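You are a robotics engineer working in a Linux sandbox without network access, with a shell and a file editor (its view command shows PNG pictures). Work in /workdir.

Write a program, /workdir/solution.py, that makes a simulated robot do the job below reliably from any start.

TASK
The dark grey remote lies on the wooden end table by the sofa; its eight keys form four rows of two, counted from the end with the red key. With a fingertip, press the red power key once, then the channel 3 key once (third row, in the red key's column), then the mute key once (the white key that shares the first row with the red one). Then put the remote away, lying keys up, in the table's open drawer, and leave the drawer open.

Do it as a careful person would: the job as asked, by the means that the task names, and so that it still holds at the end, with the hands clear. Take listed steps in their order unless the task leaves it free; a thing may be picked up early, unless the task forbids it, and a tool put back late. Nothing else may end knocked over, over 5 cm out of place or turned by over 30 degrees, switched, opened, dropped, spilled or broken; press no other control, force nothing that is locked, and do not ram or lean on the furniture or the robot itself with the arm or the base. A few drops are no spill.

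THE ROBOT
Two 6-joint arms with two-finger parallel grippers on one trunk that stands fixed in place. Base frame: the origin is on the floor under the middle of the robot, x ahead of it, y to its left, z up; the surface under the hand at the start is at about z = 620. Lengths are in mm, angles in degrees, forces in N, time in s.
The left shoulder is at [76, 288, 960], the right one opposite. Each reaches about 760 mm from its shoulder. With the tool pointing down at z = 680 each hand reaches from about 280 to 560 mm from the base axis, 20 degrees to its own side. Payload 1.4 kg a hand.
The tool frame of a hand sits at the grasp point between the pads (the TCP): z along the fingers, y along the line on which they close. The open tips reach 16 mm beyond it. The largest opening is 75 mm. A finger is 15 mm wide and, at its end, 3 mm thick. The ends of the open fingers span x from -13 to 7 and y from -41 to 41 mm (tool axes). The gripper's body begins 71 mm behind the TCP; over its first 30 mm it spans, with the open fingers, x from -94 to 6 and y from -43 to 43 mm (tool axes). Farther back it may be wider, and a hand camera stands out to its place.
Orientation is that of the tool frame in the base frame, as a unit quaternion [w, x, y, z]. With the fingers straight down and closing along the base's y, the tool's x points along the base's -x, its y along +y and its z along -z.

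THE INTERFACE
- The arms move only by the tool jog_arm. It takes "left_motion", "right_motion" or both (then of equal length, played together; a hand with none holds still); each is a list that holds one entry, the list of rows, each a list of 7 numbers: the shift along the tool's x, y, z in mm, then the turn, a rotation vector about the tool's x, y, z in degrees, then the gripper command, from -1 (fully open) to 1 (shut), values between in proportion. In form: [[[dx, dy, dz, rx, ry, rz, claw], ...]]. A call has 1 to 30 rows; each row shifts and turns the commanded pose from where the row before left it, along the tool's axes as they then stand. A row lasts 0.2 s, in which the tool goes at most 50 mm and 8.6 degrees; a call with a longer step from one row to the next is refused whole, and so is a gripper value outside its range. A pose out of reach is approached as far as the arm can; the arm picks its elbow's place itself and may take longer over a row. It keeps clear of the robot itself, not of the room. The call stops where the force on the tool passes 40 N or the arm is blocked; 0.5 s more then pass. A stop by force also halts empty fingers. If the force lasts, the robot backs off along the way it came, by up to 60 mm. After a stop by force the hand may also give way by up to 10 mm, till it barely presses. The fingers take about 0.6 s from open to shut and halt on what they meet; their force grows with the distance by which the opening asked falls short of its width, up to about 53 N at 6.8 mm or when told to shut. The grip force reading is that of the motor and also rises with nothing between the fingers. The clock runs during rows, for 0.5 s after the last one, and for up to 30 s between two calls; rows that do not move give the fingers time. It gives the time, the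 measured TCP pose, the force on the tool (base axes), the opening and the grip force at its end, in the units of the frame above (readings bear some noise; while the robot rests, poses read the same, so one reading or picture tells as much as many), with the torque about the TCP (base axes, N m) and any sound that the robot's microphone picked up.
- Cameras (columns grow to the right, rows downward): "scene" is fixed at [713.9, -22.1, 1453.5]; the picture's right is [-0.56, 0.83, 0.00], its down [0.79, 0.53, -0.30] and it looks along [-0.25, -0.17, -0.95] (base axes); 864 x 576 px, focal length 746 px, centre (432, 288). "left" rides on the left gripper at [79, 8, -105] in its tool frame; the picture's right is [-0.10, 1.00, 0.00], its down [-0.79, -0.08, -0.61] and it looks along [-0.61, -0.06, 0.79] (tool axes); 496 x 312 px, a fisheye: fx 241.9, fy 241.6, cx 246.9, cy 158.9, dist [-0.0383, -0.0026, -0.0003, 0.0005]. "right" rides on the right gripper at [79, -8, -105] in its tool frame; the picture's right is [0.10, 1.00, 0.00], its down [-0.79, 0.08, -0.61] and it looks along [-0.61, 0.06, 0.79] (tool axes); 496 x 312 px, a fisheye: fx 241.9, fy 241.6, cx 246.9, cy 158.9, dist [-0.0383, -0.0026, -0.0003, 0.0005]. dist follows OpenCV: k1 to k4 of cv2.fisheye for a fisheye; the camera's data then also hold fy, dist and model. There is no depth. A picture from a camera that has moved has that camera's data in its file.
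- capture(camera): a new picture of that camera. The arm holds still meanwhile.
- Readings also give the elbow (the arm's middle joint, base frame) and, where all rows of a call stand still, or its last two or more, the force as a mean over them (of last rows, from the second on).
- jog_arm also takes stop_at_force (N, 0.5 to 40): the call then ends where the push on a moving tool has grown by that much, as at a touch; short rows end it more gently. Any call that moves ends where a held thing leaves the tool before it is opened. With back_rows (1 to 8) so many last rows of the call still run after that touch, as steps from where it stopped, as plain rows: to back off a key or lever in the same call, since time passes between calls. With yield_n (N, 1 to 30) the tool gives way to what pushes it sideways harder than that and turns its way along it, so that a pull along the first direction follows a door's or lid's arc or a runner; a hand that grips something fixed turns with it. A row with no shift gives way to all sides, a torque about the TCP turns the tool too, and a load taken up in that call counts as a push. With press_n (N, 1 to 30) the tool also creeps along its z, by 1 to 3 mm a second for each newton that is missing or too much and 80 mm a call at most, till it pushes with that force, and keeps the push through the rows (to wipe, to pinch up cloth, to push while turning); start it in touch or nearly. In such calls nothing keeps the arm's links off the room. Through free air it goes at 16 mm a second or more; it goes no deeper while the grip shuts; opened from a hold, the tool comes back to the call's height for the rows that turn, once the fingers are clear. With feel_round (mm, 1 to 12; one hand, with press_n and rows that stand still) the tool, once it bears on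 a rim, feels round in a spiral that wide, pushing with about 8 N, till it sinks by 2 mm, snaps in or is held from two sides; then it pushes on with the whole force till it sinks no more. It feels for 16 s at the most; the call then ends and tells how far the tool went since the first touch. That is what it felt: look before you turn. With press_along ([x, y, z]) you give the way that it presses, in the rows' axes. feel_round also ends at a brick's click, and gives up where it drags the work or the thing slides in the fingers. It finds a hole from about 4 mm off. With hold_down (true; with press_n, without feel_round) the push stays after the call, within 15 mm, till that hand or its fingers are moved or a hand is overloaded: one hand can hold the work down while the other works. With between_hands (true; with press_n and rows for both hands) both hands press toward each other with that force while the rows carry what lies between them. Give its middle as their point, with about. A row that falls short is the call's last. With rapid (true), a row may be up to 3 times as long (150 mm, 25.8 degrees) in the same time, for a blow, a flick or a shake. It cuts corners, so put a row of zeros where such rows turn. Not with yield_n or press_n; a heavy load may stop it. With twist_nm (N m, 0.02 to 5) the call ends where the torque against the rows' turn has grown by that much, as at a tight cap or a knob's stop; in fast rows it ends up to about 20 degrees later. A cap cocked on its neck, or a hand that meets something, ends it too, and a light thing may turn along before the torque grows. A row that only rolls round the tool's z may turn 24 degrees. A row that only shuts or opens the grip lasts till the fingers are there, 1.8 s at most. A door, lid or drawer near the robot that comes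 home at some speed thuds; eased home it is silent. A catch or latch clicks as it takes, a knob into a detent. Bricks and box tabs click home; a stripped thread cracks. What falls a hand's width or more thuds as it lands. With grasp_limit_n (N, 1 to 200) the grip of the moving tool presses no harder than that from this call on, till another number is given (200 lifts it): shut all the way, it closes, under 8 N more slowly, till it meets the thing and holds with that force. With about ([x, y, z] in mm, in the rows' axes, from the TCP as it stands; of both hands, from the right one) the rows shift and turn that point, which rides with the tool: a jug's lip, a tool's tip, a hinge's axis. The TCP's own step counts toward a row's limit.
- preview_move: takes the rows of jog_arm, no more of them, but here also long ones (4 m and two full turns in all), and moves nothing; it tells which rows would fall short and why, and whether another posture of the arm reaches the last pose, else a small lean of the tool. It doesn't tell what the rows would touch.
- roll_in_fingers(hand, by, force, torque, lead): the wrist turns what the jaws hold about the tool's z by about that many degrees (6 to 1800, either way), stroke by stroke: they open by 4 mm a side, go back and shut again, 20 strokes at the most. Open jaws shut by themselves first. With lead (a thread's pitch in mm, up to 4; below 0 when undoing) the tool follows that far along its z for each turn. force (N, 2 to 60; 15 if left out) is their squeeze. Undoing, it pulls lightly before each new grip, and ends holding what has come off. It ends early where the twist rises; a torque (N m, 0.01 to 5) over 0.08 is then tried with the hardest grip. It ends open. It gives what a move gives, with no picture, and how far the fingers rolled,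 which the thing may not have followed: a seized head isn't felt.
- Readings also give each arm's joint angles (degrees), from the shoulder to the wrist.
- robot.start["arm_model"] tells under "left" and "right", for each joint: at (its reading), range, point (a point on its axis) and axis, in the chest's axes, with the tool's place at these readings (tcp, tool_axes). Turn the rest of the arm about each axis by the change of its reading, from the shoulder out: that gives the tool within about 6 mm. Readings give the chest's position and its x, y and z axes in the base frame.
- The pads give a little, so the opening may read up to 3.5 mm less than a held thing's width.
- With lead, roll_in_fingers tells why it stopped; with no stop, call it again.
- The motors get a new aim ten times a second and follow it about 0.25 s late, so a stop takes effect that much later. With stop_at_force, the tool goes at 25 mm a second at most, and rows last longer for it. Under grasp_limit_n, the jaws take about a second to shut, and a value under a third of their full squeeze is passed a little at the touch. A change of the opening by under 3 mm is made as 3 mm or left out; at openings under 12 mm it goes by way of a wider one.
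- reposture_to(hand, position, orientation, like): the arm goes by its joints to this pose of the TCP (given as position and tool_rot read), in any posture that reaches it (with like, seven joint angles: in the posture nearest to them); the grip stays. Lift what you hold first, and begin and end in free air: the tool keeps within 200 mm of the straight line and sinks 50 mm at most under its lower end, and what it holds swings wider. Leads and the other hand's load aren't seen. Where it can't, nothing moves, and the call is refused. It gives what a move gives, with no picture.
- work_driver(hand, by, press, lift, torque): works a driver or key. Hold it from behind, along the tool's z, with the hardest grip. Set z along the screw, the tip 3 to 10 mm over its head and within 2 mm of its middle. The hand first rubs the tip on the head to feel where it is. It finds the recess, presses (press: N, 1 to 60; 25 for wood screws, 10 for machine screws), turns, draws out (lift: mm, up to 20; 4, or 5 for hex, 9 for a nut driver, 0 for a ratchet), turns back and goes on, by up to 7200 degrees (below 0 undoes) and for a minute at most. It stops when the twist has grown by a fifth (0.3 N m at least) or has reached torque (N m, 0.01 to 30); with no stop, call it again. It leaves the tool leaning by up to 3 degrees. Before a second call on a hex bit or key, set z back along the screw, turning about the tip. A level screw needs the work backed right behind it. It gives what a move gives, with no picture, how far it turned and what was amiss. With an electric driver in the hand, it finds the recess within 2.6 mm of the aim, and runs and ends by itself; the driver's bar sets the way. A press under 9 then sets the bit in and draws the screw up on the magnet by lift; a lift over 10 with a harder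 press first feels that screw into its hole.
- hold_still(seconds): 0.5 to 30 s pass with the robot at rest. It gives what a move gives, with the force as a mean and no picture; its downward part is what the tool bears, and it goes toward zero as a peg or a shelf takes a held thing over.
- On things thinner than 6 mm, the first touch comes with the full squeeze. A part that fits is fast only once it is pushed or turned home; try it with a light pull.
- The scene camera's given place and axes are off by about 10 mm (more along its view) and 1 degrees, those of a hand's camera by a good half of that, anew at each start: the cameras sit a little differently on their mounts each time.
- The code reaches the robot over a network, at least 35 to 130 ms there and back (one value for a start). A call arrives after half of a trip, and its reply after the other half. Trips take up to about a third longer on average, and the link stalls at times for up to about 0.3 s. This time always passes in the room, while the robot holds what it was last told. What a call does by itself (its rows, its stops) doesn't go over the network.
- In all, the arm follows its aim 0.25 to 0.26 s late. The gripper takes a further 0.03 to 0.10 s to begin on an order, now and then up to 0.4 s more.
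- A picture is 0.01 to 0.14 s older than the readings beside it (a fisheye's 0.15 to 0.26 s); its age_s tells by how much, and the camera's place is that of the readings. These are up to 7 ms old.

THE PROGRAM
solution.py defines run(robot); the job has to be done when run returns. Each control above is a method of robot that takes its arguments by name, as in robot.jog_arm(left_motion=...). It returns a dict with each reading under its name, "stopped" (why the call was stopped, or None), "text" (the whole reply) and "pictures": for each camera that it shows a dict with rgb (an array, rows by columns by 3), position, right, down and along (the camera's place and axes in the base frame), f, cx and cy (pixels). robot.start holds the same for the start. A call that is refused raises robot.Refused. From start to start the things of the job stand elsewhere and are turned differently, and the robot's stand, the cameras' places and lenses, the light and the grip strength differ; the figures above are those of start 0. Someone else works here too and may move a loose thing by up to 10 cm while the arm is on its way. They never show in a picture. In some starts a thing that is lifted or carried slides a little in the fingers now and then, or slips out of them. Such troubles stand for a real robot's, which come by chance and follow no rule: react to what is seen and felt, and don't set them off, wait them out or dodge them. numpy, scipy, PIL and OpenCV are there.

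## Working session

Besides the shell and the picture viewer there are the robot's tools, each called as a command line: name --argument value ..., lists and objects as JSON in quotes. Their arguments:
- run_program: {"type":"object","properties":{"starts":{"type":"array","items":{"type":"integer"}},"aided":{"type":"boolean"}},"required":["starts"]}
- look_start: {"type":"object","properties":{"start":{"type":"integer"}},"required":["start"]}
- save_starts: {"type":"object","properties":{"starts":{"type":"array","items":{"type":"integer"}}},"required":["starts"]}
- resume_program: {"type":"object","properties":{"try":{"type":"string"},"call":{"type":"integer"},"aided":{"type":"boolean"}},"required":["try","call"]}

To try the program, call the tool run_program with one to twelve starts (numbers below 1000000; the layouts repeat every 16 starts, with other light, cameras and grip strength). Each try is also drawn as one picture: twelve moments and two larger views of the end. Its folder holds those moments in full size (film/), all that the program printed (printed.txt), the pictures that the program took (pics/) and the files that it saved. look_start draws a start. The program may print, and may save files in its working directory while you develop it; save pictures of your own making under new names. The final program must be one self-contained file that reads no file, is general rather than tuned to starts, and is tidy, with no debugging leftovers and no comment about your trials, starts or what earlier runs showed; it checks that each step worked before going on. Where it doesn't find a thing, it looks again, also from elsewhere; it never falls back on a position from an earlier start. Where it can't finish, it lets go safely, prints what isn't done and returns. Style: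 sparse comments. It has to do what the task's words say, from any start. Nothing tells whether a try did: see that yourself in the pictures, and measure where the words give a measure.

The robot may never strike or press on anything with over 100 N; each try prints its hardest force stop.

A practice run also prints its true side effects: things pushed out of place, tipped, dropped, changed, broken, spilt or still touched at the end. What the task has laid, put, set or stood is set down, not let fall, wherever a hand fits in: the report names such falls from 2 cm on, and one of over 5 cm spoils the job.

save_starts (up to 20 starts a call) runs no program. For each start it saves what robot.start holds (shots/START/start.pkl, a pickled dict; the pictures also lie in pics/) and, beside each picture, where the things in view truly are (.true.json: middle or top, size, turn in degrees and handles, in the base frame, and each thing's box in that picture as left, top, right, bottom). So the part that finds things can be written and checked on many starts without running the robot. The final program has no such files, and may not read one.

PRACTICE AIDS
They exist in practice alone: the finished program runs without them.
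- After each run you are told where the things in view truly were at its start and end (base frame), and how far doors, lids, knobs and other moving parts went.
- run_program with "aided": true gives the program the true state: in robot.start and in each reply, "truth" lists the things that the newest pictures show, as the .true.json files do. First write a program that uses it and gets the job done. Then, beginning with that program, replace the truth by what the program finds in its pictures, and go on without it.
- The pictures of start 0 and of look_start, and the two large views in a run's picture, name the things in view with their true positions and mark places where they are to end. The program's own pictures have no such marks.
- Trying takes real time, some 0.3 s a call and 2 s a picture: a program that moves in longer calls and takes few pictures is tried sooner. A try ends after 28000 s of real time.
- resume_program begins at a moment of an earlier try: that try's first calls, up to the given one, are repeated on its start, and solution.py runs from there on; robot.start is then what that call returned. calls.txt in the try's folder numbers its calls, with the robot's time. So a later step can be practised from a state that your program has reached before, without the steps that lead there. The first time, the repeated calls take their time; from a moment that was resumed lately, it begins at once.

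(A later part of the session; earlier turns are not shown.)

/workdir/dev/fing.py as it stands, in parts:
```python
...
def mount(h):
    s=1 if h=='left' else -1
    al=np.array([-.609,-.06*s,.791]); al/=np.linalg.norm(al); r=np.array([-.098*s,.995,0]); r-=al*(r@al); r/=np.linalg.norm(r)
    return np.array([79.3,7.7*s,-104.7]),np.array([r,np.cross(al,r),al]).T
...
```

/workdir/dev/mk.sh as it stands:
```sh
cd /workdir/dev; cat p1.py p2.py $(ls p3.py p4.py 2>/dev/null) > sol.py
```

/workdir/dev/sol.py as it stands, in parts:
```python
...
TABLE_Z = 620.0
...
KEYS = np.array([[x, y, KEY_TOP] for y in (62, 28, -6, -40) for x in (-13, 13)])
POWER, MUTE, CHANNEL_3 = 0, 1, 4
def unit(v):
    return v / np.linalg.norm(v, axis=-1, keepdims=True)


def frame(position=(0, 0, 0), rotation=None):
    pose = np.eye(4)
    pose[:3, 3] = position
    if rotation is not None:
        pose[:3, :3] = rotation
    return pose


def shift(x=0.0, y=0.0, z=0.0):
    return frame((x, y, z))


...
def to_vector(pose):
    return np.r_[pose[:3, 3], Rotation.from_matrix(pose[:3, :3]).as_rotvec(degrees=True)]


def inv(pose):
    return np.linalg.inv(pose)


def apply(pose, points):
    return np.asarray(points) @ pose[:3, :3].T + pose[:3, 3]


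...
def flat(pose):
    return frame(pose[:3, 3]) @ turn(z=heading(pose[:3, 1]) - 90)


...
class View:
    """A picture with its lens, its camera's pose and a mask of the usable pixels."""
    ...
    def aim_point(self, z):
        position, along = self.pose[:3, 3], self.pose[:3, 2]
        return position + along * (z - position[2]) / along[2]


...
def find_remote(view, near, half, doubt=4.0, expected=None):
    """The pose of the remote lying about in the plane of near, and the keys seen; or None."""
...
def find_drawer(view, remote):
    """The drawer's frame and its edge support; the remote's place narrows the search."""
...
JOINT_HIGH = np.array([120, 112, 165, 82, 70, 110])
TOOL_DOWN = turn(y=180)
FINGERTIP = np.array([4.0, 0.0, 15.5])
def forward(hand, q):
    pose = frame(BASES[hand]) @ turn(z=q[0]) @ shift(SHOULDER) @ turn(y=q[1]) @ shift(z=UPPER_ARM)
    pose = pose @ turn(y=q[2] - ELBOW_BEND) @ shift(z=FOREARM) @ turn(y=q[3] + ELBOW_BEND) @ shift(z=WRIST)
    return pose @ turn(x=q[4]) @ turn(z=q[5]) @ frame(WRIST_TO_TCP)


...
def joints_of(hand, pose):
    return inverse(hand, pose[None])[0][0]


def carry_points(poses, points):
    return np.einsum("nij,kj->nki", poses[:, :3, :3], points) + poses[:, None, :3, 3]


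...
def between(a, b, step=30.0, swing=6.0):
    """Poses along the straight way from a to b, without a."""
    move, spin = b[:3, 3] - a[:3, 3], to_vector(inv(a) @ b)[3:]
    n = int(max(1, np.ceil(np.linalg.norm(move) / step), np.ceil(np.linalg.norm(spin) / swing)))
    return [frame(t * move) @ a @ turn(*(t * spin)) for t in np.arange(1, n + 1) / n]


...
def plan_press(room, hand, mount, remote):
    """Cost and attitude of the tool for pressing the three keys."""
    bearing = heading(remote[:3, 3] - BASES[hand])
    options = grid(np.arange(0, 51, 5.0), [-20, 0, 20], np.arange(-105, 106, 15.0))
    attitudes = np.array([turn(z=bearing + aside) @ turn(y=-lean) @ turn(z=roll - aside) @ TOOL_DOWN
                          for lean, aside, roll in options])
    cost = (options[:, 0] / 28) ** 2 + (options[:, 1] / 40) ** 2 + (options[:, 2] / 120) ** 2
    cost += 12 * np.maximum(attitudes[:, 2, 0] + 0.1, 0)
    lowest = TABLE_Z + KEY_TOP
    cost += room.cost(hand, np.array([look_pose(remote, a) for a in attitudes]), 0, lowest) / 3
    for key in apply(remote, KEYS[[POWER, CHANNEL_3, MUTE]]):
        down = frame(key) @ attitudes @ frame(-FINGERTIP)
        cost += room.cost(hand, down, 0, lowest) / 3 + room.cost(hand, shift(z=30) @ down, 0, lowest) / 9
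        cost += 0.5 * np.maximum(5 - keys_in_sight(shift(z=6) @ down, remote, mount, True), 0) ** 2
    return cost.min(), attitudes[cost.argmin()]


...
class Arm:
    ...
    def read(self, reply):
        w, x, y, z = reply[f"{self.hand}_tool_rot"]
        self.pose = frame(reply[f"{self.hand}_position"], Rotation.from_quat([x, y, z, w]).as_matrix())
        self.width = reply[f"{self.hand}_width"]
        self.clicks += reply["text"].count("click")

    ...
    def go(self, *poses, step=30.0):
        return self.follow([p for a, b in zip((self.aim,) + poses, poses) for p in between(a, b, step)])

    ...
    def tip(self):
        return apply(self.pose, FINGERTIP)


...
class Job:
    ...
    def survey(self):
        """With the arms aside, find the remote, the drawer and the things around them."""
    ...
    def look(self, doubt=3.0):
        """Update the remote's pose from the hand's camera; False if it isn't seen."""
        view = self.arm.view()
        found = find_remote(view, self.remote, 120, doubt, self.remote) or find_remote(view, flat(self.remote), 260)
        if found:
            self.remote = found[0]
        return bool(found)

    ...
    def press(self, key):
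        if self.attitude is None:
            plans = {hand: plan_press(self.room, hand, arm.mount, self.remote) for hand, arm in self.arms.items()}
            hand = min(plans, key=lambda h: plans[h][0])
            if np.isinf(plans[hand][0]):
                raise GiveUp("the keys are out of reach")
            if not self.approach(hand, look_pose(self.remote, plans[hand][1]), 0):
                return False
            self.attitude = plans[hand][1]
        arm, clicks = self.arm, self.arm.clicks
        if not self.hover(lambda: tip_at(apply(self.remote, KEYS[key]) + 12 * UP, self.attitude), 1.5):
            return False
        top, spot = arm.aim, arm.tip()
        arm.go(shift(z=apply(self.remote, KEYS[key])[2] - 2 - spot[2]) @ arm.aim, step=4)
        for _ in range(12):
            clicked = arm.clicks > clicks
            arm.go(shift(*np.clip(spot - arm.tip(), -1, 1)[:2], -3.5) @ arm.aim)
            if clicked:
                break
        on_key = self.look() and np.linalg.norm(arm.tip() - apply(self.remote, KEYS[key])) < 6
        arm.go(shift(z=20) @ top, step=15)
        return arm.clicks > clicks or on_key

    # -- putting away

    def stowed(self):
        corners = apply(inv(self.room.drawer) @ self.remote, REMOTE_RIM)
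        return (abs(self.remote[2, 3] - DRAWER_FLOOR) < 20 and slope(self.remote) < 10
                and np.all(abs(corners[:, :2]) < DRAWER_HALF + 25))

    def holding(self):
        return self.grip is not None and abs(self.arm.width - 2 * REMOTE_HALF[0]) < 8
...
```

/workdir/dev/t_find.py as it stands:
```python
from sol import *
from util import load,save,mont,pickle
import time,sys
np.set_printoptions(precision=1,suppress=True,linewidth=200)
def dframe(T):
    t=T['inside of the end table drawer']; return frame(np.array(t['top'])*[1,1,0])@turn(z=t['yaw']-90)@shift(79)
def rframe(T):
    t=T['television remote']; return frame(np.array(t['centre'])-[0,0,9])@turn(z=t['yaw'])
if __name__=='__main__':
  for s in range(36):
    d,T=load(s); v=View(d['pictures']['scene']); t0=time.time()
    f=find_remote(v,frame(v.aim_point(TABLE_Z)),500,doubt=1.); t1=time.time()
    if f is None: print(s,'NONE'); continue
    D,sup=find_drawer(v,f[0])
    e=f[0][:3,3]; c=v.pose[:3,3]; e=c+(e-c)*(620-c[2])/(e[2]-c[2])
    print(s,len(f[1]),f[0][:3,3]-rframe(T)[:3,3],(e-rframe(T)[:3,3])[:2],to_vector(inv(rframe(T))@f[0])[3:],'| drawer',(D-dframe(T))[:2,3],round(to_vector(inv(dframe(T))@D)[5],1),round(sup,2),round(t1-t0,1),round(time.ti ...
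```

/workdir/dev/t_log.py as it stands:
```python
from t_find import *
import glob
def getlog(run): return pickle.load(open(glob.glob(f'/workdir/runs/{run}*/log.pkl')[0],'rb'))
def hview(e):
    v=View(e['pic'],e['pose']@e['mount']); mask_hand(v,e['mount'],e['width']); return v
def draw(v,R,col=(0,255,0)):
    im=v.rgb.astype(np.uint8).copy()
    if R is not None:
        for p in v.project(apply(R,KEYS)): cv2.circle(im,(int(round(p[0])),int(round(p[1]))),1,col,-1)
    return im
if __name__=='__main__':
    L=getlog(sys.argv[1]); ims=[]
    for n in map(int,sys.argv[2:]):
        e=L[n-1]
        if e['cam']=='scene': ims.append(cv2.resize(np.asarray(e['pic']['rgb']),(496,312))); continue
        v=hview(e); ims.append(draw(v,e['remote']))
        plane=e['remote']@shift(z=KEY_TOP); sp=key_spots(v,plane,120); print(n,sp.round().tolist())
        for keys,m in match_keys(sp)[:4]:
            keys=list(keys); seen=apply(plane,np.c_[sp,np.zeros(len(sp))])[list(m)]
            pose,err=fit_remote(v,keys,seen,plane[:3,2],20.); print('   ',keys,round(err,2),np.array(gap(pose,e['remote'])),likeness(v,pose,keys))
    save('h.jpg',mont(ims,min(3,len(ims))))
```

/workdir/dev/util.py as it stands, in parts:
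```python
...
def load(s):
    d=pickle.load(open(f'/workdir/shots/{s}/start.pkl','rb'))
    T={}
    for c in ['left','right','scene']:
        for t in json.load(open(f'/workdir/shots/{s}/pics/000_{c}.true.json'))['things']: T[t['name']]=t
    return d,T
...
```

```bash
cd /workdir/runs; cat > ../dev/brief.sh <<'E'
grep -E "survey  |plan_|False|held thing|click|stopped|reach|Trace|Error|< (press|put_away|draw_near|slide)" "$1"/out.txt | sed -E 's/ +/ /g; s/ drawer \[.*off \[[^]]*\]?//; s/\[.heard: /[/' | cut -c1-${2:-150}
E
sh ../dev/brief.sh 008_start25; echo; sh ../dev/brief.sh 008_start31; grep -c click 008*/out.txt
```

```text
 9.7 < survey [334.4 306.7 620. ] h-255 s0.0 true [341.0, 310.0, 629.0] 105.0 t0
 28.2 jog left 4 [282.6, 276.3, 656.0] [-2.3, -0.8, 9.3] 0.0 [click']
 30.3 < press True 
 37.4 jog left 4 [349.0, 295.9, 655.7] [-3.2, -0.1, 7.0] 0.0 [click']
 39.5 < press True 
 46.4 jog left 4 [273.5, 306.0, 657.0] [-0.8, 0.2, 4.7] 0.0 [click']
 48.5 < press True 
 56.1 < survey [334.4 306.8 620. ] h-255 s0.0 true [341.0, 310.0, 629.0] 105.0 t0
 56.1 plan_grip left 9.1 at 2 pitch -10 lean -4
 56.1 plan_grip right inf 
 72.6 plan_carry inf 
 72.6 < carry False 
 83.4 < put_away False 
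 90.4 < survey [333.1 304.5 620. ] h-255 s0.0 true [340.0, 308.0, 629.0] 104.0 t0
 90.4 plan_grip left 9.3 at 2 pitch -10 lean -4
 90.4 plan_grip right inf 
 107.1 plan_carry inf 
 107.1 < carry False 
 117.8 < put_away False 
 124.8 < survey [333.5 303.5 620. ] h-255 s0.0 true [340.0, 307.0, 629.0] 105.0 t0
 124.8 plan_grip left 9.3 at 2 pitch -10 lean -4
 124.8 plan_grip right inf 
 141.2 plan_carry inf 
 141.2 < carry False 
 152.0 < put_away False 
 159.0 < survey [333. 301.4 620. ] h-255 s0.0 true [340.0, 305.0, 629.0] 105.0 t0
 159.0 plan_grip left 7.6 at 0 pitch -5 lean -4
 159.0 plan_grip right inf 
 175.6 plan_carry 6.8 h30 n18 spot [ 0. -60. 466.] h-120 s0.0 abs [446.1 1.4 466. ] drawer [506. 2.4 0. ] h-89 s0.0
 178.3 jog left 18 [395.9, 209.3, 678.9] [0.3, -0.5, 0.2] 0.0 stopped in row 7 (left hand): the held thing left the tool; the commanded pose is now th
 178.3 < carry False 
 180.7 < put_away False 
 189.7 < survey [367.9 250.3 620. ] h-241 s0.0 true [375.0, 253.0, 629.0] 119.0 t0
 189.7 plan_grip left 9.2 at 2 pitch -10 lean -4
 189.7 plan_grip right 10.2 at 38 pitch -35 lean 8
 207.1 plan_carry inf 
 207.1 < carry False 
 217.9 < put_away False 
 225.1 < survey [368.3 249.7 620. ] h-241 s0.0 true [375.0, 253.0, 629.0] 118.0 t0
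 225.1 plan_grip left 9.2 at 2 pitch -10 lean -4
 225.1 plan_grip right 10.2 at 38 pitch -35 lean 8
 242.5 plan_carry 6.8 h30 n15 spot [ 0. -60. 466.] h-120 s0.0 abs [446. 1.2 466. ] drawer [506. 2.3 0. ] h-89 s0.0
 265.0 < put_away True 

 9.8 < survey [435.5 239.4 620. ] h-97 s0.0 true [437.0, 232.0, 629.0] -97.0 t0
 32.4 jog left 4 [503.9, 232.2, 659.1] [-5.6, 1.0, 4.6] 0.0 [click']
 34.9 < press True 
 42.4 jog left 4 [435.1, 238.0, 659.0] [-5.0, 1.3, 4.8] 0.0 [click']
 44.7 < press True 
 54.8 jog left 4 [498.9, 205.1, 658.2] [-2.3, 0.9, 3.8] 0.0 [click']
 57.3 < press True 
 65.9 < survey [439. 239.1 620. ] h-97 s0.0 true [441.0, 232.0, 629.0] -97.0 t0
 65.9 plan_grip left 8.2 at 1 pitch -0 lean -4
 65.9 plan_grip right inf 
 84.5 plan_carry 7.8 h30 n23 spot [ 0. -75. 466.] h75 s0.0 abs [480.7 53.1 466. ] drawer [555.7 53.8 0. ] h-89 s0.0
 88.3 jog left 23 [471.7, 201.6, 674.7] [-5.6, 0.4, 1.5] 0.0 stopped in row 14 (left hand): the held thing left the tool; the commanded pose is now th
 88.3 < carry False 
 90.8 < put_away False 
 100.8 < survey [463.4 211.3 620. ] h-39 s0.0 true [465.0, 203.0, 629.0] -39.0 t0
 100.8 plan_grip left 7.4 at 1 pitch -0 lean -4
 100.8 plan_grip right 12.5 at -53 pitch -35 lean 4
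 119.5 plan_carry 7.1 h30 n9 spot [ 0. -75. 466.] h75 s0.0 abs [479.5 52.8 466. ] drawer [554.5 53.5 0. ] h-89 s0.0
 133.1 jog left 1 [484.8, 46.1, 488.4] [0.9, -0.9, 1.7] 55.4 ['left hand out of reach, approached as far as the arm can: row 1 (row 1: joint 2 at its 
 136.3 jog left 3 [493.6, 41.2, 495.5] [2.7, -1.8, -3.0] 75.0 ['left hand out of reach, approached as far as the arm can: row 1 (row 1: the arm is str
 140.9 < put_away True 
008_start25/out.txt:4
008_start26/out.txt:3
008_start27/out.txt:3
008_start30/out.txt:3
008_start31/out.txt:4
```

```bash
cd /workdir/dev; cat > t_k.py <<'E'
from t_log import *
def jac(hand,q):
    P=forward(hand,q); J=np.zeros((6,6))
    for i in range(6):
        d=np.array(q,float); d[i]+=0.01; Q=forward(hand,d)
        J[:3,i]=(Q-P)[:3,3]/1000; J[3:,i]=Rotation.from_matrix(Q[:3,:3]@P[:3,:3].T).as_rotvec()
    return J/np.radians(0.01)
for run in sorted(glob.glob('/workdir/runs/008*/jogs.pkl')):
    X=[];Y=[]
    for e in pickle.load(open(run,'rb')):
        w,x,y,z=e['tool_rot']; P=frame(e['position'],Rotation.from_quat([x,y,z,w]).as_matrix())
        q=joints_of(e['hand'],P); dq=np.radians(joints_of(e['hand'],e['aim'])-q)
        if abs(dq).max()>.2 or e['hand']!='left': continue
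        X.append(dq); Y.append(-jac(e['hand'],q).T@np.r_[e['ft_force'],e['moment']])
    X=np.array(X);Y=np.array(Y); n=45;X=X[:n];Y=Y[:n]
    K=[np.polyfit(X[:,i],Y[:,i],1) for i in range(6)]
    print(np.array([k[0] for k in K]),np.array([k[1] for k in K]),'res',np.array([np.std(Y[:,i]-np.polyval(K[i],X[:,i])) for i in range(6)]).round(2).tolist(),'std',Y.std(0).round(2).tolist(),'dq deg',np.degrees(X.std(0)))
E
python3 t_k.py
```

```text
[  7.3  50.6  57.7  26.1 -15.4   3.9] [ 0.  -0.3  0.   0.1  0.1  0. ] res [0.16, 0.42, 0.49, 0.33, 0.12, 0.05] std [0.16, 0.82, 0.62, 0.43, 0.13, 0.06] dq deg [0.2 0.8 0.4 0.6 0.2 0.3]
[37.9 26.8 12.6 11.3 -6.1  7.6] [ 0.  -0.2 -0.2 -0.2  0.  -0. ] res [0.27, 0.74, 1.04, 0.83, 0.16, 0.15] std [0.29, 0.85, 1.06, 0.84, 0.17, 0.15] dq deg [0.1 0.9 1.  0.7 0.4 0.2]
[ 9.7 32.4 79.7 30.4 -6.1  5.5] [-0.  -0.2 -0.6 -0.1 -0.  -0. ] res [0.21, 0.43, 0.7, 0.54, 0.1, 0.06] std [0.21, 0.59, 0.84, 0.65, 0.1, 0.07] dq deg [0.2 0.7 0.3 0.7 0.3 0.3]
[ 7.  19.9 64.4 12.2  0.5  1.8] [ 0.1 -0.1 -0.2 -0.2 -0.  -0. ] res [0.27, 0.7, 0.79, 0.76, 0.18, 0.14] std [0.27, 0.74, 1.04, 0.78, 0.18, 0.14] dq deg [0.2 0.7 0.6 0.6 0.5 0.3]
[ 24.8  10.4 109.7  60.1  -4.3   5.4] [-0.   0.  -0.1  0.1  0.   0.1] res [0.23, 0.4, 0.79, 0.66, 0.15, 0.1] std [0.25, 0.42, 1.11, 0.86, 0.15, 0.1] dq deg [0.2 0.8 0.4 0.5 0.3 0.2]
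```

```bash
cd /workdir/dev; cat > t_k2.py <<'E'
from t_log import *
def give(hand,q,K,F=1):
    z0=apply(forward(hand,q),FINGERTIP)
    lever=np.array([apply(forward(hand,q+d),FINGERTIP)[2]-z0[2] for d in .1*np.eye(6)])/np.radians(.1)/1000
    dq=-np.degrees(lever*F/K); d=apply(forward(hand,q+dq),FINGERTIP)-z0
    return np.hypot(*d[:2]).round(2),d[2].round(2),'ratio',(np.hypot(*d[:2])/-d[2]).round(2),'deg/mm',(dq[1:4].sum()/-d[2]).round(3)
for K4 in (10,20,40,80):
    K=np.array([80,80,80,K4,10,10])
    print(K4,give('left',np.array([19.8,60,88,17,0,0.]),K),give('left',np.array([-12,70,85,-20,-3,56.]),K))
# data from presses: joint offsets between consecutive calls in contact
for run in sorted(glob.glob('/workdir/runs/008*/jogs.pkl')):
    J=pickle.load(open(run,'rb'))
    for a,b in zip(J,J[1:]):
        if b['n']==1 and b['ft_force'][2]>8:
            dq=[]
            for e in (a,b):
                w,x,y,z=e['tool_rot']; P=frame(e['position'],Rotation.from_quat([x,y,z,w]).as_matrix()); q=joints_of(e['hand'],P); dq.append(joints_of(e['hand'],e['aim'])-q)
            print(q[1:4].round(),dq[1][1:4],b['ft_force'],b['moment'])
E
python3 t_k2.py | sed 's/np.float64//g' | head -24
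```

```text
10 ((3.27), (-2.85), 'ratio', (1.15), 'deg/mm', (0.2)) ((6.98), (-7.98), 'ratio', (0.87), 'deg/mm', (0.195))
20 ((3.0), (-2.83), 'ratio', (1.06), 'deg/mm', (0.181)) ((5.37), (-6.73), 'ratio', (0.8), 'deg/mm', (0.163))
40 ((2.87), (-2.82), 'ratio', (1.02), 'deg/mm', (0.171)) ((4.57), (-6.09), 'ratio', (0.75), 'deg/mm', (0.142))
80 ((2.8), (-2.81), 'ratio', (1.0), 'deg/mm', (0.166)) ((4.17), (-5.78), 'ratio', (0.72), 'deg/mm', (0.13))
[ 44. 146. -20.] [ 2.4 -0.5 -2.2] [-1.2, 0.3, 14.6] [-0.02, 0.07, -0.06]
[ 47. 131.  -8.] [ 2.2 -1.  -1.4] [-3.4, -0.3, 10.8] [-0.04, -0.06, -0.02]
[ 44. 150. -24.] [ 1.7 -0.4 -1.3] [0.2, -0.8, 10.1] [0.02, 0.11, 0.0]
[ 50. 131. -11.] [ 2.  -1.  -1.5] [-4.1, -0.7, 11.4] [0.32, -0.16, 0.03]
[ 50. 131. -11.] [ 2.9 -1.3 -2.1] [-5.0, -0.2, 14.3] [0.27, -0.26, 0.0]
[ 50. 131. -11.] [ 1.8 -0.9 -1.4] [-3.2, -0.7, 9.8] [0.28, -0.19, 0.01]
[ 50. 131. -11.] [ 2.1 -1.  -1.4] [-2.8, 0.0, 9.7] [0.22, -0.13, 0.01]
[ 50. 131. -11.] [ 3.  -1.2 -2.2] [-5.2, -1.5, 14.6] [0.52, -0.29, 0.03]
[ 50. 130. -10.] [ 1.9 -0.8 -1.5] [-2.9, -0.2, 9.4] [0.39, -0.06, 0.0]
[ 50. 131. -11.] [ 2.6 -1.4 -1.7] [-4.4, -0.5, 12.9] [0.32, -0.24, 0.03]
[ 50. 131. -11.] [ 3.5 -1.5 -2.7] [-6.2, -1.1, 16.7] [0.16, -0.39, 0.03]
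[ 50. 131. -11.] [ 2.4 -1.1 -2. ] [-2.6, -1.0, 10.5] [0.29, -0.24, -0.02]
[ 52. 123.  -5.] [ 1.7 -1.1 -0.7] [-4.7, 0.0, 9.2] [0.18, -0.1, 0.06]
[ 52. 123.  -5.] [ 2.5 -1.1 -1.6] [-4.9, 1.0, 12.6] [0.17, -0.12, 0.02]
[ 52. 123.  -5.] [ 1.4 -0.8 -0.9] [-2.8, 0.2, 9.0] [0.15, -0.18, 0.01]
[107.  34.  36.] [ 2.8 -3.3  1. ] [-7.3, 7.0, 8.3] [-0.16, 0.09, -0.01]
[108.  31.  37.] [ 3.3 -3.7  0.8] [-6.5, 4.7, 8.8] [-0.04, 0.08, 0.01]
[ 46. 131.  -7.] [ 2.  -0.5 -1.6] [-2.1, 0.1, 9.3] [-0.07, 0.03, -0.03]
[ 48. 126.  -4.] [ 2.1 -0.2 -2. ] [-3.2, 0.0, 9.8] [-0.03, -0.04, -0.02]
[ 45. 138. -12.] [ 2.4 -0.4 -2.4] [-2.8, 0.5, 12.5] [-0.03, 0.01, -0.04]
```

```bash
cd /workdir/dev; python3 - <<'E'
s=open('p3.py').read()
s=s.replace('''TOOL_DOWN = turn''','''JOINT_STIFFNESS = np.array([80, 80, 80, 40, 10, 10])  # N m per radian
TOOL_DOWN = turn''')
s=s.replace('''def carry_points(''','''def pushing(hand, pose, force):
    """The command under which the soft joints push straight down with this force at the pose's fingertip."""
    q = joints_of(hand, pose)
    heights = np.array([apply(forward(hand, q + d), FINGERTIP)[2] for d in np.r_[[np.zeros(6)], 0.1 * np.eye(6)]])
    levers = (heights[0] - heights[1:]) / np.radians(0.1) / 1000
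    return forward(hand, q + np.degrees(force * levers / JOINT_STIFFNESS))


def carry_points(''')
# better view of the keys when pressing
s=s.replace('''    cost += 12 * np.maximum(attitudes[:, 2, 0] + 0.1, 0)
''','''    sight = attitudes[:, 2, :3] @ unit(mount[:3, 3] - FINGERTIP)
    cost += 12 * np.maximum(attitudes[:, 2, 0] - 0.1, 0) + 8 * np.maximum(0.7 - sight, 0)
''')
open('p3.py','w').write(s)
s=open('p4.py').read()
a=s.index("        top, spot = arm.aim, arm.tip()"); b=s.index("    # -- putting away")
s=s[:a]+'''        top = arm.aim
        touch = shift(z=apply(self.remote, KEYS[key])[2] + 1 - arm.tip()[2]) @ top
        way = between(top, touch, 2)
        for forces in ((2, 4.5, 7, 7), (10, 13, 13), (16, 20, 20)):
            arm.follow(way + [pushing(arm.hand, touch, force) for force in forces])
            way = []
            if arm.clicks > clicks:
                break
        on_key = arm.clicks == clicks and self.look() and np.linalg.norm(arm.tip() - apply(self.remote, KEYS[key])) < 6
        arm.go(touch, shift(z=20) @ top, step=15)
        return arm.clicks > clicks or on_key

'''+s[b:]
s=s.replace('''self.clicks += reply["text"].count("click")''','''self.clicks += sum(line.count("click") for line in reply["text"].splitlines() if line.startswith("heard"))''')
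open('p4.py','w').write(s)
E
cat > e4.py <<'E'
def _run(robot):
    job=Job(robot); job.survey(); job.press(POWER); a=job.arm; f=a.follow; S=[]
    def follow(poses):
        t0=a.tip(); c=a.clicks; r=f(poses)
        if a.clicks>c:
            job.look(); k={x[7:-4]:t['now'] for x,t in TRUTH.items() if 'key' in x and abs(t['now'])>.05}
            S.append(f"{a.clicks-c} {len(poses)} drift {(a.tip()-t0)[:2]} tip {apply(inv(job.remote),a.tip())-KEYS[key]} {k} {TRUTH['television remote']['centre'][:2]}")
        return r
    a.follow=follow
    for key in (CHANNEL_3,MUTE,POWER)*3:
        if not job.press(key): S.append('fail'); break
    open('s.txt','w').write('\n'.join(S)+'\n')
E
sh mk.sh; cat sol.py dbg.py e4.py > ../solution.py
```

```text
(no output)
```

run_program --starts '[0,2,28]' --aided true

```text
start 0: the program ran to its end; ended at 95 s after 65 calls; force stops 0; side effects: none; picture: runs/009_start0/film.png
truly, at the start (base frame, mm): remote power key middle [612.0, -200.0, 641.0], slid to -0.0 (shut 0.0, open 2.0); remote channel three key middle [660.0, -153.0, 641.0], slid to -0.0 (shut 0.0, open 2.0); remote mute key middle [593.0, -182.0, 641.0], slid to -0.0 (shut 0.0, open 2.0); television remote middle [647.0, -148.0, 629.0], turned 134.0 degrees; inside of the end table drawer top [410.0, -134.0, 466.0], turned -135.0 degrees; paper tissue middle [544.0, -382.0, 736.0], turned -108.0 degrees; tissue box middle [544.0, -382.0, 655.0], turned -108.0 degrees; remote channel two key middle [618.0, -158.0, 641.0], slid to -0.0 (shut 0.0, open 2.0); remote channel one key middle [636.0, -177.0, 641.0], slid to -0.0 (shut 0.0, open 2.0); rooted pothos cutting middle [756.0, -452.0, 727.0], turned 135.0 degrees; remote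 channel four key middle [642.0, -134.0, 641.0], slid to -0.0 (shut 0.0, open 2.0); cutting jar middle [757.0, -453.0, 673.0], turned 135.0 degrees; remote next key middle [667.0, -111.0, 641.0], slid to -0.0 (shut 0.0, open 2.0); remote back key middle [685.0, -129.0, 641.0], slid to -0.0 (shut 0.0, open 2.0); end table drawer middle [368.0, -92.0, 501.0], slid to 310.0 (shut 0.0, open 315.0)
truly, at the end (base frame, mm): remote power key middle [634.0, -195.0, 641.0], slid to -0.0 (shut 0.0, open 2.0); remote channel three key middle [682.0, -146.0, 641.0], slid to -0.0 (shut 0.0, open 2.0); remote mute key middle [616.0, -177.0, 641.0], slid to -0.0 (shut 0.0, open 2.0); television remote middle [668.0, -141.0, 629.0], turned 136.0 degrees; inside of the end table drawer top [410.0, -134.0, 466.0], turned -135.0 degrees; remote channel one key middle [658.0, -170.0, 641.0], slid to -0.0 (shut 0.0, open 2.0); remote channel two key middle [639.0, -152.0, 641.0], slid to -0.0 (shut 0.0, open 2.0); remote channel four key middle [663.0, -128.0, 641.0], slid to -0.0 (shut 0.0, open 2.0); remote back key middle [706.0, -122.0, 641.0], slid to -0.0 (shut 0.0, open 2.0); remote next key middle [687.0, -103.0, 641.0], slid to -0.0 (shut 0.0, open 2.0); paper tissue middle [544.0, -382.0, 736.0], turned -108.0 degrees; tissue box middle [544.0, -382.0, 655.0], turned -108.0 degrees; cutting jar middle [757.0, -453.0, 673.0], turned 135.0 degrees; rooted pothos cutting middle [756.0, -452.0, 727.0], turned 135.0 degrees; end table drawer middle [368.0, -92.0, 501.0], slid to 310.0 (shut 0.0, open 315.0)
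truly, parts that move: remote power key slides from 0 (shut) to 2 (open) mm: -0 at the start, -0 to 2 on the way, -0 at the end; remote channel three key slides from 0 (shut) to 2 (open) mm: -0 at the start, -0 to 2 on the way, -0 at the end; remote mute key slides from 0 (shut) to 2 (open) mm: -0 at the start, -0 to 2 on the way, -0 at the end; remote channel two key slides from 0 (shut) to 2 (open) mm: -0 at the start, -0 to -0 on the way, -0 at the end; remote channel one key slides from 0 (shut) to 2 (open) mm: -0 at the start, -0 to -0 on the way, -0 at the end; remote channel four key slides from 0 (shut) to 2 (open) mm: -0 at the start, -0 to -0 on the way, -0 at the end; remote next key slides from 0 (shut) to 2 (open) mm: -0 at the start, -0 to -0 on the way, -0 at the end; remote back key slides from 0 (shut) to 2 (open) mm: -0 at the start, -0 to -0 on the way, -0 at the end

start 2: the program ran to its end; ended at 90 s after 61 calls; force stops 0; side effects: none; picture: runs/009_start2/film.png
truly, at the start (base frame, mm): remote power key middle [686.0, 158.0, 641.0], slid to -0.0 (shut 0.0, open 2.0); remote channel three key middle [620.0, 171.0, 641.0], slid to -0.0 (shut 0.0, open 2.0); remote mute key middle [681.0, 132.0, 641.0], slid to -0.0 (shut 0.0, open 2.0); television remote middle [623.0, 157.0, 629.0], turned -101.0 degrees; inside of the end table drawer top [435.0, 45.0, 466.0], turned -90.0 degrees; remote back key middle [586.0, 177.0, 641.0], slid to -0.0 (shut 0.0, open 2.0); remote next key middle [581.0, 152.0, 641.0], slid to -0.0 (shut 0.0, open 2.0); remote channel four key middle [615.0, 145.0, 641.0], slid to -0.0 (shut 0.0, open 2.0); remote channel one key middle [653.0, 164.0, 641.0], slid to -0.0 (shut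 0.0, open 2.0); remote channel two key middle [648.0, 139.0, 641.0], slid to -0.0 (shut 0.0, open 2.0); paper tissue middle [705.0, -35.0, 736.0], turned -63.0 degrees; tissue box middle [705.0, -35.0, 655.0], turned -63.0 degrees; end table drawer middle [375.0, 45.0, 501.0], slid to 310.0 (shut 0.0, open 315.0)
truly, at the end (base frame, mm): remote power key middle [705.0, 155.0, 641.0], slid to -0.0 (shut 0.0, open 2.0); remote channel three key middle [639.0, 167.0, 641.0], slid to -0.0 (shut 0.0, open 2.0); remote mute key middle [701.0, 129.0, 641.0], slid to -0.0 (shut 0.0, open 2.0); television remote middle [642.0, 153.0, 629.0], turned -101.0 degrees; inside of the end table drawer top [435.0, 45.0, 466.0], turned -90.0 degrees; remote channel two key middle [667.0, 135.0, 641.0], slid to -0.0 (shut 0.0, open 2.0); remote channel one key middle [672.0, 161.0, 641.0], slid to -0.0 (shut 0.0, open 2.0); remote channel four key middle [634.0, 142.0, 641.0], slid to -0.0 (shut 0.0, open 2.0); remote next key middle [600.0, 148.0, 641.0], slid to -0.0 (shut 0.0, open 2.0); remote back key middle [605.0, 174.0, 641.0], slid to -0.0 (shut 0.0, open 2.0); paper tissue middle [712.0, -41.0, 736.0], turned -63.0 degrees; tissue box middle [713.0, -42.0, 655.0], turned -63.0 degrees; jet brooch middle [835.0, 29.0, 628.0], turned -150.0 degrees; cutting jar middle [905.0, 65.0, 673.0], turned 180.0 degrees; rooted pothos cutting middle [904.0, 65.0, 727.0], turned 180.0 degrees; end table drawer middle [375.0, 45.0, 501.0], slid to 310.0 (shut 0.0, open 315.0)
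truly, parts that move: remote power key slides from 0 (shut) to 2 (open) mm: -0 at the start, -0 to 2 on the way, -0 at the end; remote channel three key slides from 0 (shut) to 2 (open) mm: -0 at the start, -0 to 2 on the way, -0 at the end; remote mute key slides from 0 (shut) to 2 (open) mm: -0 at the start, -0 to 2 on the way, -0 at the end; remote back key slides from 0 (shut) to 2 (open) mm: -0 at the start, -0 to -0 on the way, -0 at the end; remote next key slides from 0 (shut) to 2 (open) mm: -0 at the start, -0 to -0 on the way, -0 at the end; remote channel four key slides from 0 (shut) to 2 (open) mm: -0 at the start, -0 to -0 on the way, -0 at the end; remote channel one key slides from 0 (shut) to 2 (open) mm: -0 at the start, -0 to -0 on the way, -0 at the end; remote channel two key slides from 0 (shut) to 2 (open) mm: -0 at the start, -0 to -0 on the way, -0 at the end

start 28: the program ran to its end; ended at 125 s after 94 calls; force stops 0; side effects: none; picture: runs/009_start28/film.png
truly, at the start (base frame, mm): remote power key middle [507.0, 395.0, 641.0], slid to -0.0 (shut 0.0, open 2.0); remote channel three key middle [469.0, 451.0, 641.0], slid to -0.0 (shut 0.0, open 2.0); remote mute key middle [486.0, 381.0, 641.0], slid to -0.0 (shut 0.0, open 2.0); television remote middle [462.0, 439.0, 629.0], turned -146.0 degrees; inside of the end table drawer top [417.0, 339.0, 466.0], turned -45.0 degrees; remote next key middle [428.0, 465.0, 641.0], slid to -0.0 (shut 0.0, open 2.0); remote channel four key middle [448.0, 437.0, 641.0], slid to -0.0 (shut 0.0, open 2.0); remote back key middle [450.0, 480.0, 641.0], slid to -0.0 (shut 0.0, open 2.0); remote channel two key middle [467.0, 409.0, 641.0], slid to -0.0 (shut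 0.0, open 2.0); remote channel one key middle [488.0, 423.0, 641.0], slid to -0.0 (shut 0.0, open 2.0); paper tissue middle [665.0, 474.0, 736.0], turned -18.0 degrees; tissue box middle [665.0, 474.0, 655.0], turned -18.0 degrees; end table drawer middle [375.0, 297.0, 501.0], slid to 310.0 (shut 0.0, open 315.0)
truly, at the end (base frame, mm): remote power key middle [507.0, 395.0, 641.0], slid to -0.0 (shut 0.0, open 2.0); remote channel three key middle [469.0, 452.0, 641.0], slid to -0.0 (shut 0.0, open 2.0); remote mute key middle [486.0, 381.0, 641.0], slid to -0.0 (shut 0.0, open 2.0); television remote middle [462.0, 439.0, 629.0], turned -146.0 degrees; inside of the end table drawer top [417.0, 339.0, 466.0], turned -45.0 degrees; remote channel one key middle [488.0, 423.0, 641.0], slid to -0.0 (shut 0.0, open 2.0); remote channel two key middle [467.0, 409.0, 641.0], slid to -0.0 (shut 0.0, open 2.0); remote channel four key middle [448.0, 437.0, 641.0], slid to -0.0 (shut 0.0, open 2.0); remote back key middle [450.0, 480.0, 641.0], slid to -0.0 (shut 0.0, open 2.0); remote next key middle [428.0, 465.0, 641.0], slid to -0.0 (shut 0.0, open 2.0); tissue box middle [665.0, 474.0, 655.0], turned -18.0 degrees; paper tissue middle [665.0, 474.0, 736.0], turned -18.0 degrees; end table drawer middle [375.0, 297.0, 501.0], slid to 310.0 (shut 0.0, open 315.0); cutting jar middle [735.0, 686.0, 673.0], turned -135.0 degrees; rooted pothos cutting middle [735.0, 686.0, 727.0], turned -135.0 degrees
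truly, parts that move: remote power key slides from 0 (shut) to 2 (open) mm: -0 at the start, -0 to 2 on the way, -0 at the end; remote channel three key slides from 0 (shut) to 2 (open) mm: -0 at the start, -0 to 2 on the way, -0 at the end; remote mute key slides from 0 (shut) to 2 (open) mm: -0 at the start, -0 to 2 on the way, -0 at the end; remote next key slides from 0 (shut) to 2 (open) mm: -0 at the start, -0 to -0 on the way, -0 at the end; remote channel four key slides from 0 (shut) to 2 (open) mm: -0 at the start, -0 to -0 on the way, -0 at the end; remote back key slides from 0 (shut) to 2 (open) mm: -0 at the start, -0 to -0 on the way, -0 at the end; remote channel two key slides from 0 (shut) to 2 (open) mm: -0 at the start, -0 to -0 on the way, -0 at the end; remote channel one key slides from 0 (shut) to 2 (open) mm: -0 at the start, -0 to -0 on the way, -0 at the end
```

```bash
cd /workdir/runs; for d in 009*; do echo $d; grep "< approach" $d/out.txt | cut -c1-90; grep -c "< look" $d/out.txt; cat $d/s.txt; done
```

```text
009_start0
  25.9   < approach True q [16.1 62.6 73.  11.2 11.8 42.3] tilt 35 off [ 1.1 -7.3]
25
1 9 drift [2.  1.7] tip [-2.1 -0.5  1.7] {'channel three': 2.0} [651.0, -147.0]
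1 11 drift [0.9 1.4] tip [-2.3  1.   1.4] {'mute': 2.0} [655.0, -145.0]
1 10 drift [3.7 1.7] tip [-2.5 -0.1  1.4] {'power': 2.0} [660.0, -144.0]
1 10 drift [3.2 1.4] tip [-1.5 -2.9  1.8] {'channel three': 2.0} [663.0, -143.0]
1 7 drift [-8.  -3.4] tip [ 3.9  5.8 13.7] {} [663.0, -143.0]
1 11 drift [2.2 0.9] tip [0.8 1.4 2.7] {'mute': 2.0} [667.0, -142.0]
fail
009_start2
  28.8   < approach True q [-19.8  58.6  93.8 -12.2  -3.7  85.6] tilt 40 off [-6.3  2.6]
23
1 13 drift [ 2.9 -0.6] tip [-0.7 -0.3  1.5] {'channel three': 2.0} [630.0, 155.0]
1 10 drift [ 4.1 -1.4] tip [0.9 1.8 0.9] {'mute': 2.0} [633.0, 155.0]
1 10 drift [ 3.9 -2.1] tip [ 0.2 -0.3  1.5] {'power': 2.0} [638.0, 154.0]
1 11 drift [2.4 0.7] tip [ 1.4  1.1 -0.1] {'channel three': 2.0} [640.0, 154.0]
fail
009_start28
  23.4   < approach True q [15.5 48.  95.2 26.8 -0.5 12. ] tilt 10 off [8.3 2.8]
37
1 11 drift [-1.  0.] tip [-0.6  1.2  0.9] {'channel three': 2.0} [462.0, 439.0]
1 10 drift [-1.3 -0.7] tip [0.5 1.2 1.5] {'mute': 2.0} [462.0, 439.0]
1 11 drift [0.4 0.3] tip [-0.8  1.8  1.4] {'power': 2.0} [462.0, 439.0]
1 10 drift [-1.2 -1.3] tip [-0.5  1.5  0.6] {'channel three': 2.0} [462.0, 439.0]
1 10 drift [-1.7 -0.9] tip [ 2.8 -0.6  1.5] {'mute': 2.0} [462.0, 439.0]
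1 10 drift [0.5 0.2] tip [-0.7  0.8  1.7] {'power': 2.0} [462.0, 439.0]
1 10 drift [0.3 0.6] tip [-0.2 -0.   0.7] {'channel three': 2.0} [462.0, 439.0]
1 10 drift [-3.3 -0.5] tip [ 3.4 -0.1  1.3] {'mute': 2.0} [462.0, 439.0]
1 10 drift [ 0.6 -0.1] tip [-1.7  0.9  1.5] {'power': 2.0} [462.0, 439.0]
```

```bash
cd /workdir/runs/009_start2; ls film; python3 -c "
import cv2,numpy as np,glob
f=sorted(glob.glob('film/*.png')); ims=[cv2.imread(f[i]) for i in (3,4,5,7)]; print(ims[0].shape)
ims=[cv2.resize(i,None,fx=700/i.shape[1],fy=700/i.shape[1]) for i in ims]
cv2.imwrite('/workdir/dev/h.jpg',np.vstack([np.hstack(ims[:2]),np.hstack(ims[2:])]))
import pickle
for i,e in enumerate(pickle.load(open('log.pkl','rb'))):
    t=e['truth'].get('tissue box'); print(i+1,t and t['centre'][:2],end='; ')
"
```

```text
00_0s.png
01_10s.png
02_18s.png
03_24s.png
04_31s.png
05_44s.png
06_49s.png
07_62s.png
08_68s.png
09_75s.png
10_88s.png
11_90s.png
(400, 640, 3)
1 None; 2 [705.0, -35.0]; 3 [705.0, -35.0]; 4 [705.0, -35.0]; 5 [705.0, -35.0]; 6 [705.0, -35.0]; 7 [705.0, -35.0]; 8 [705.0, -35.0]; 9 [705.0, -35.0]; 10 [705.0, -35.0]; 11 [705.0, -35.0]; 12 [705.0, -35.0]; 13 [706.0, -36.0]; 14 [706.0, -36.0]; 15 [713.0, -42.0]; 16 [713.0, -42.0]; 17 [713.0, -42.0]; 18 [713.0, -42.0]; 19 [713.0, -42.0]; 20 [713.0, -42.0]; 21 [713.0, -42.0]; 22 [713.0, -42.0]; 23 [713.0, -42.0]; 24 [713.0, -42.0]; 25 [713.0, -42.0]; 26 [713.0, -42.0]; 
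```

View /workdir/dev/h.jpg

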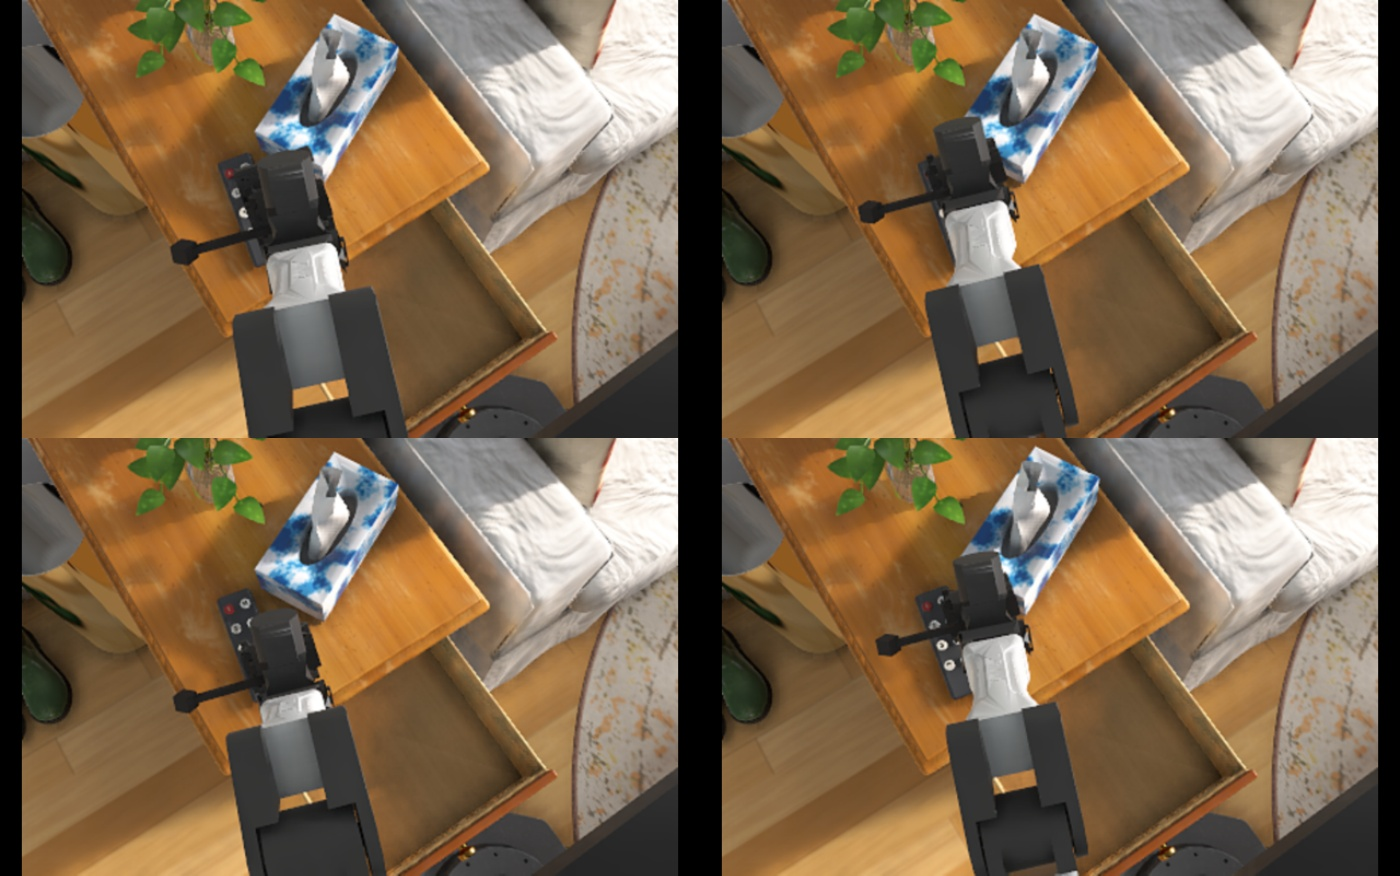

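```bash
cd /workdir/dev; cat > t_dr.py <<'E'
from t_log import *
import sol
E=[]
for run in sorted(glob.glob('/workdir/runs/00[678]*/log.pkl')):
    e=pickle.load(open(run,'rb'))[0]; T=e['truth']; v=View(e['pic'])
    R=flat(find_remote(v,frame(v.aim_point(TABLE_Z)),500,doubt=1.)[0]); ray=R[:3,3]-v.pose[:3,3]; lev=frame(ray*(620-R[2,3])/ray[2]); R=lev@R; v.pose=lev@v.pose
    D,sup=find_drawer(v,R); D=frame(rframe(T)[:3,3]-R[:3,3])@D
    x=to_vector(inv(dframe(T))@D)[[0,1,5]]; E.append(x); print(run[14:25],x,round(sup,2),to_vector(inv(rframe(T))@R)[5].round(1))
print(np.mean(E,0),np.std(E,0))
E
python3 t_dr.py
```

```text
006_start12 [ 5.9 -2.1 -0.5] 0.7 -0.4
007_start0/ [5.1 3.9 1.5] 0.73 0.7
007_start1/ [ 3.8  2.6 -0. ] 0.82 -0.2
007_start2/ [3.  2.  0.5] 0.77 0.8
007_start3/ [10.3  4.1 -1. ] 0.75 -0.1
007_start4/ [ 2.  -2.  -0.5] 0.85 -0.2
007_start5/ [ 3.1 -1.  -0.5] 0.71 0.3
008_start25 [0.6 2.7 1. ] 0.91 -0.0
008_start26 [ 4.4 -9.6 -1.5] 0.57 -0.5
008_start27 [-1.4 -1.8 -0.5] 0.82 0.4
008_start30 [ 2.6  2.3 -0. ] 0.85 0.5
008_start31 [ 0.1 -1.8  0.5] 0.9 0.4
[ 3.3 -0.1 -0.1] [2.9 3.7 0.8]
```

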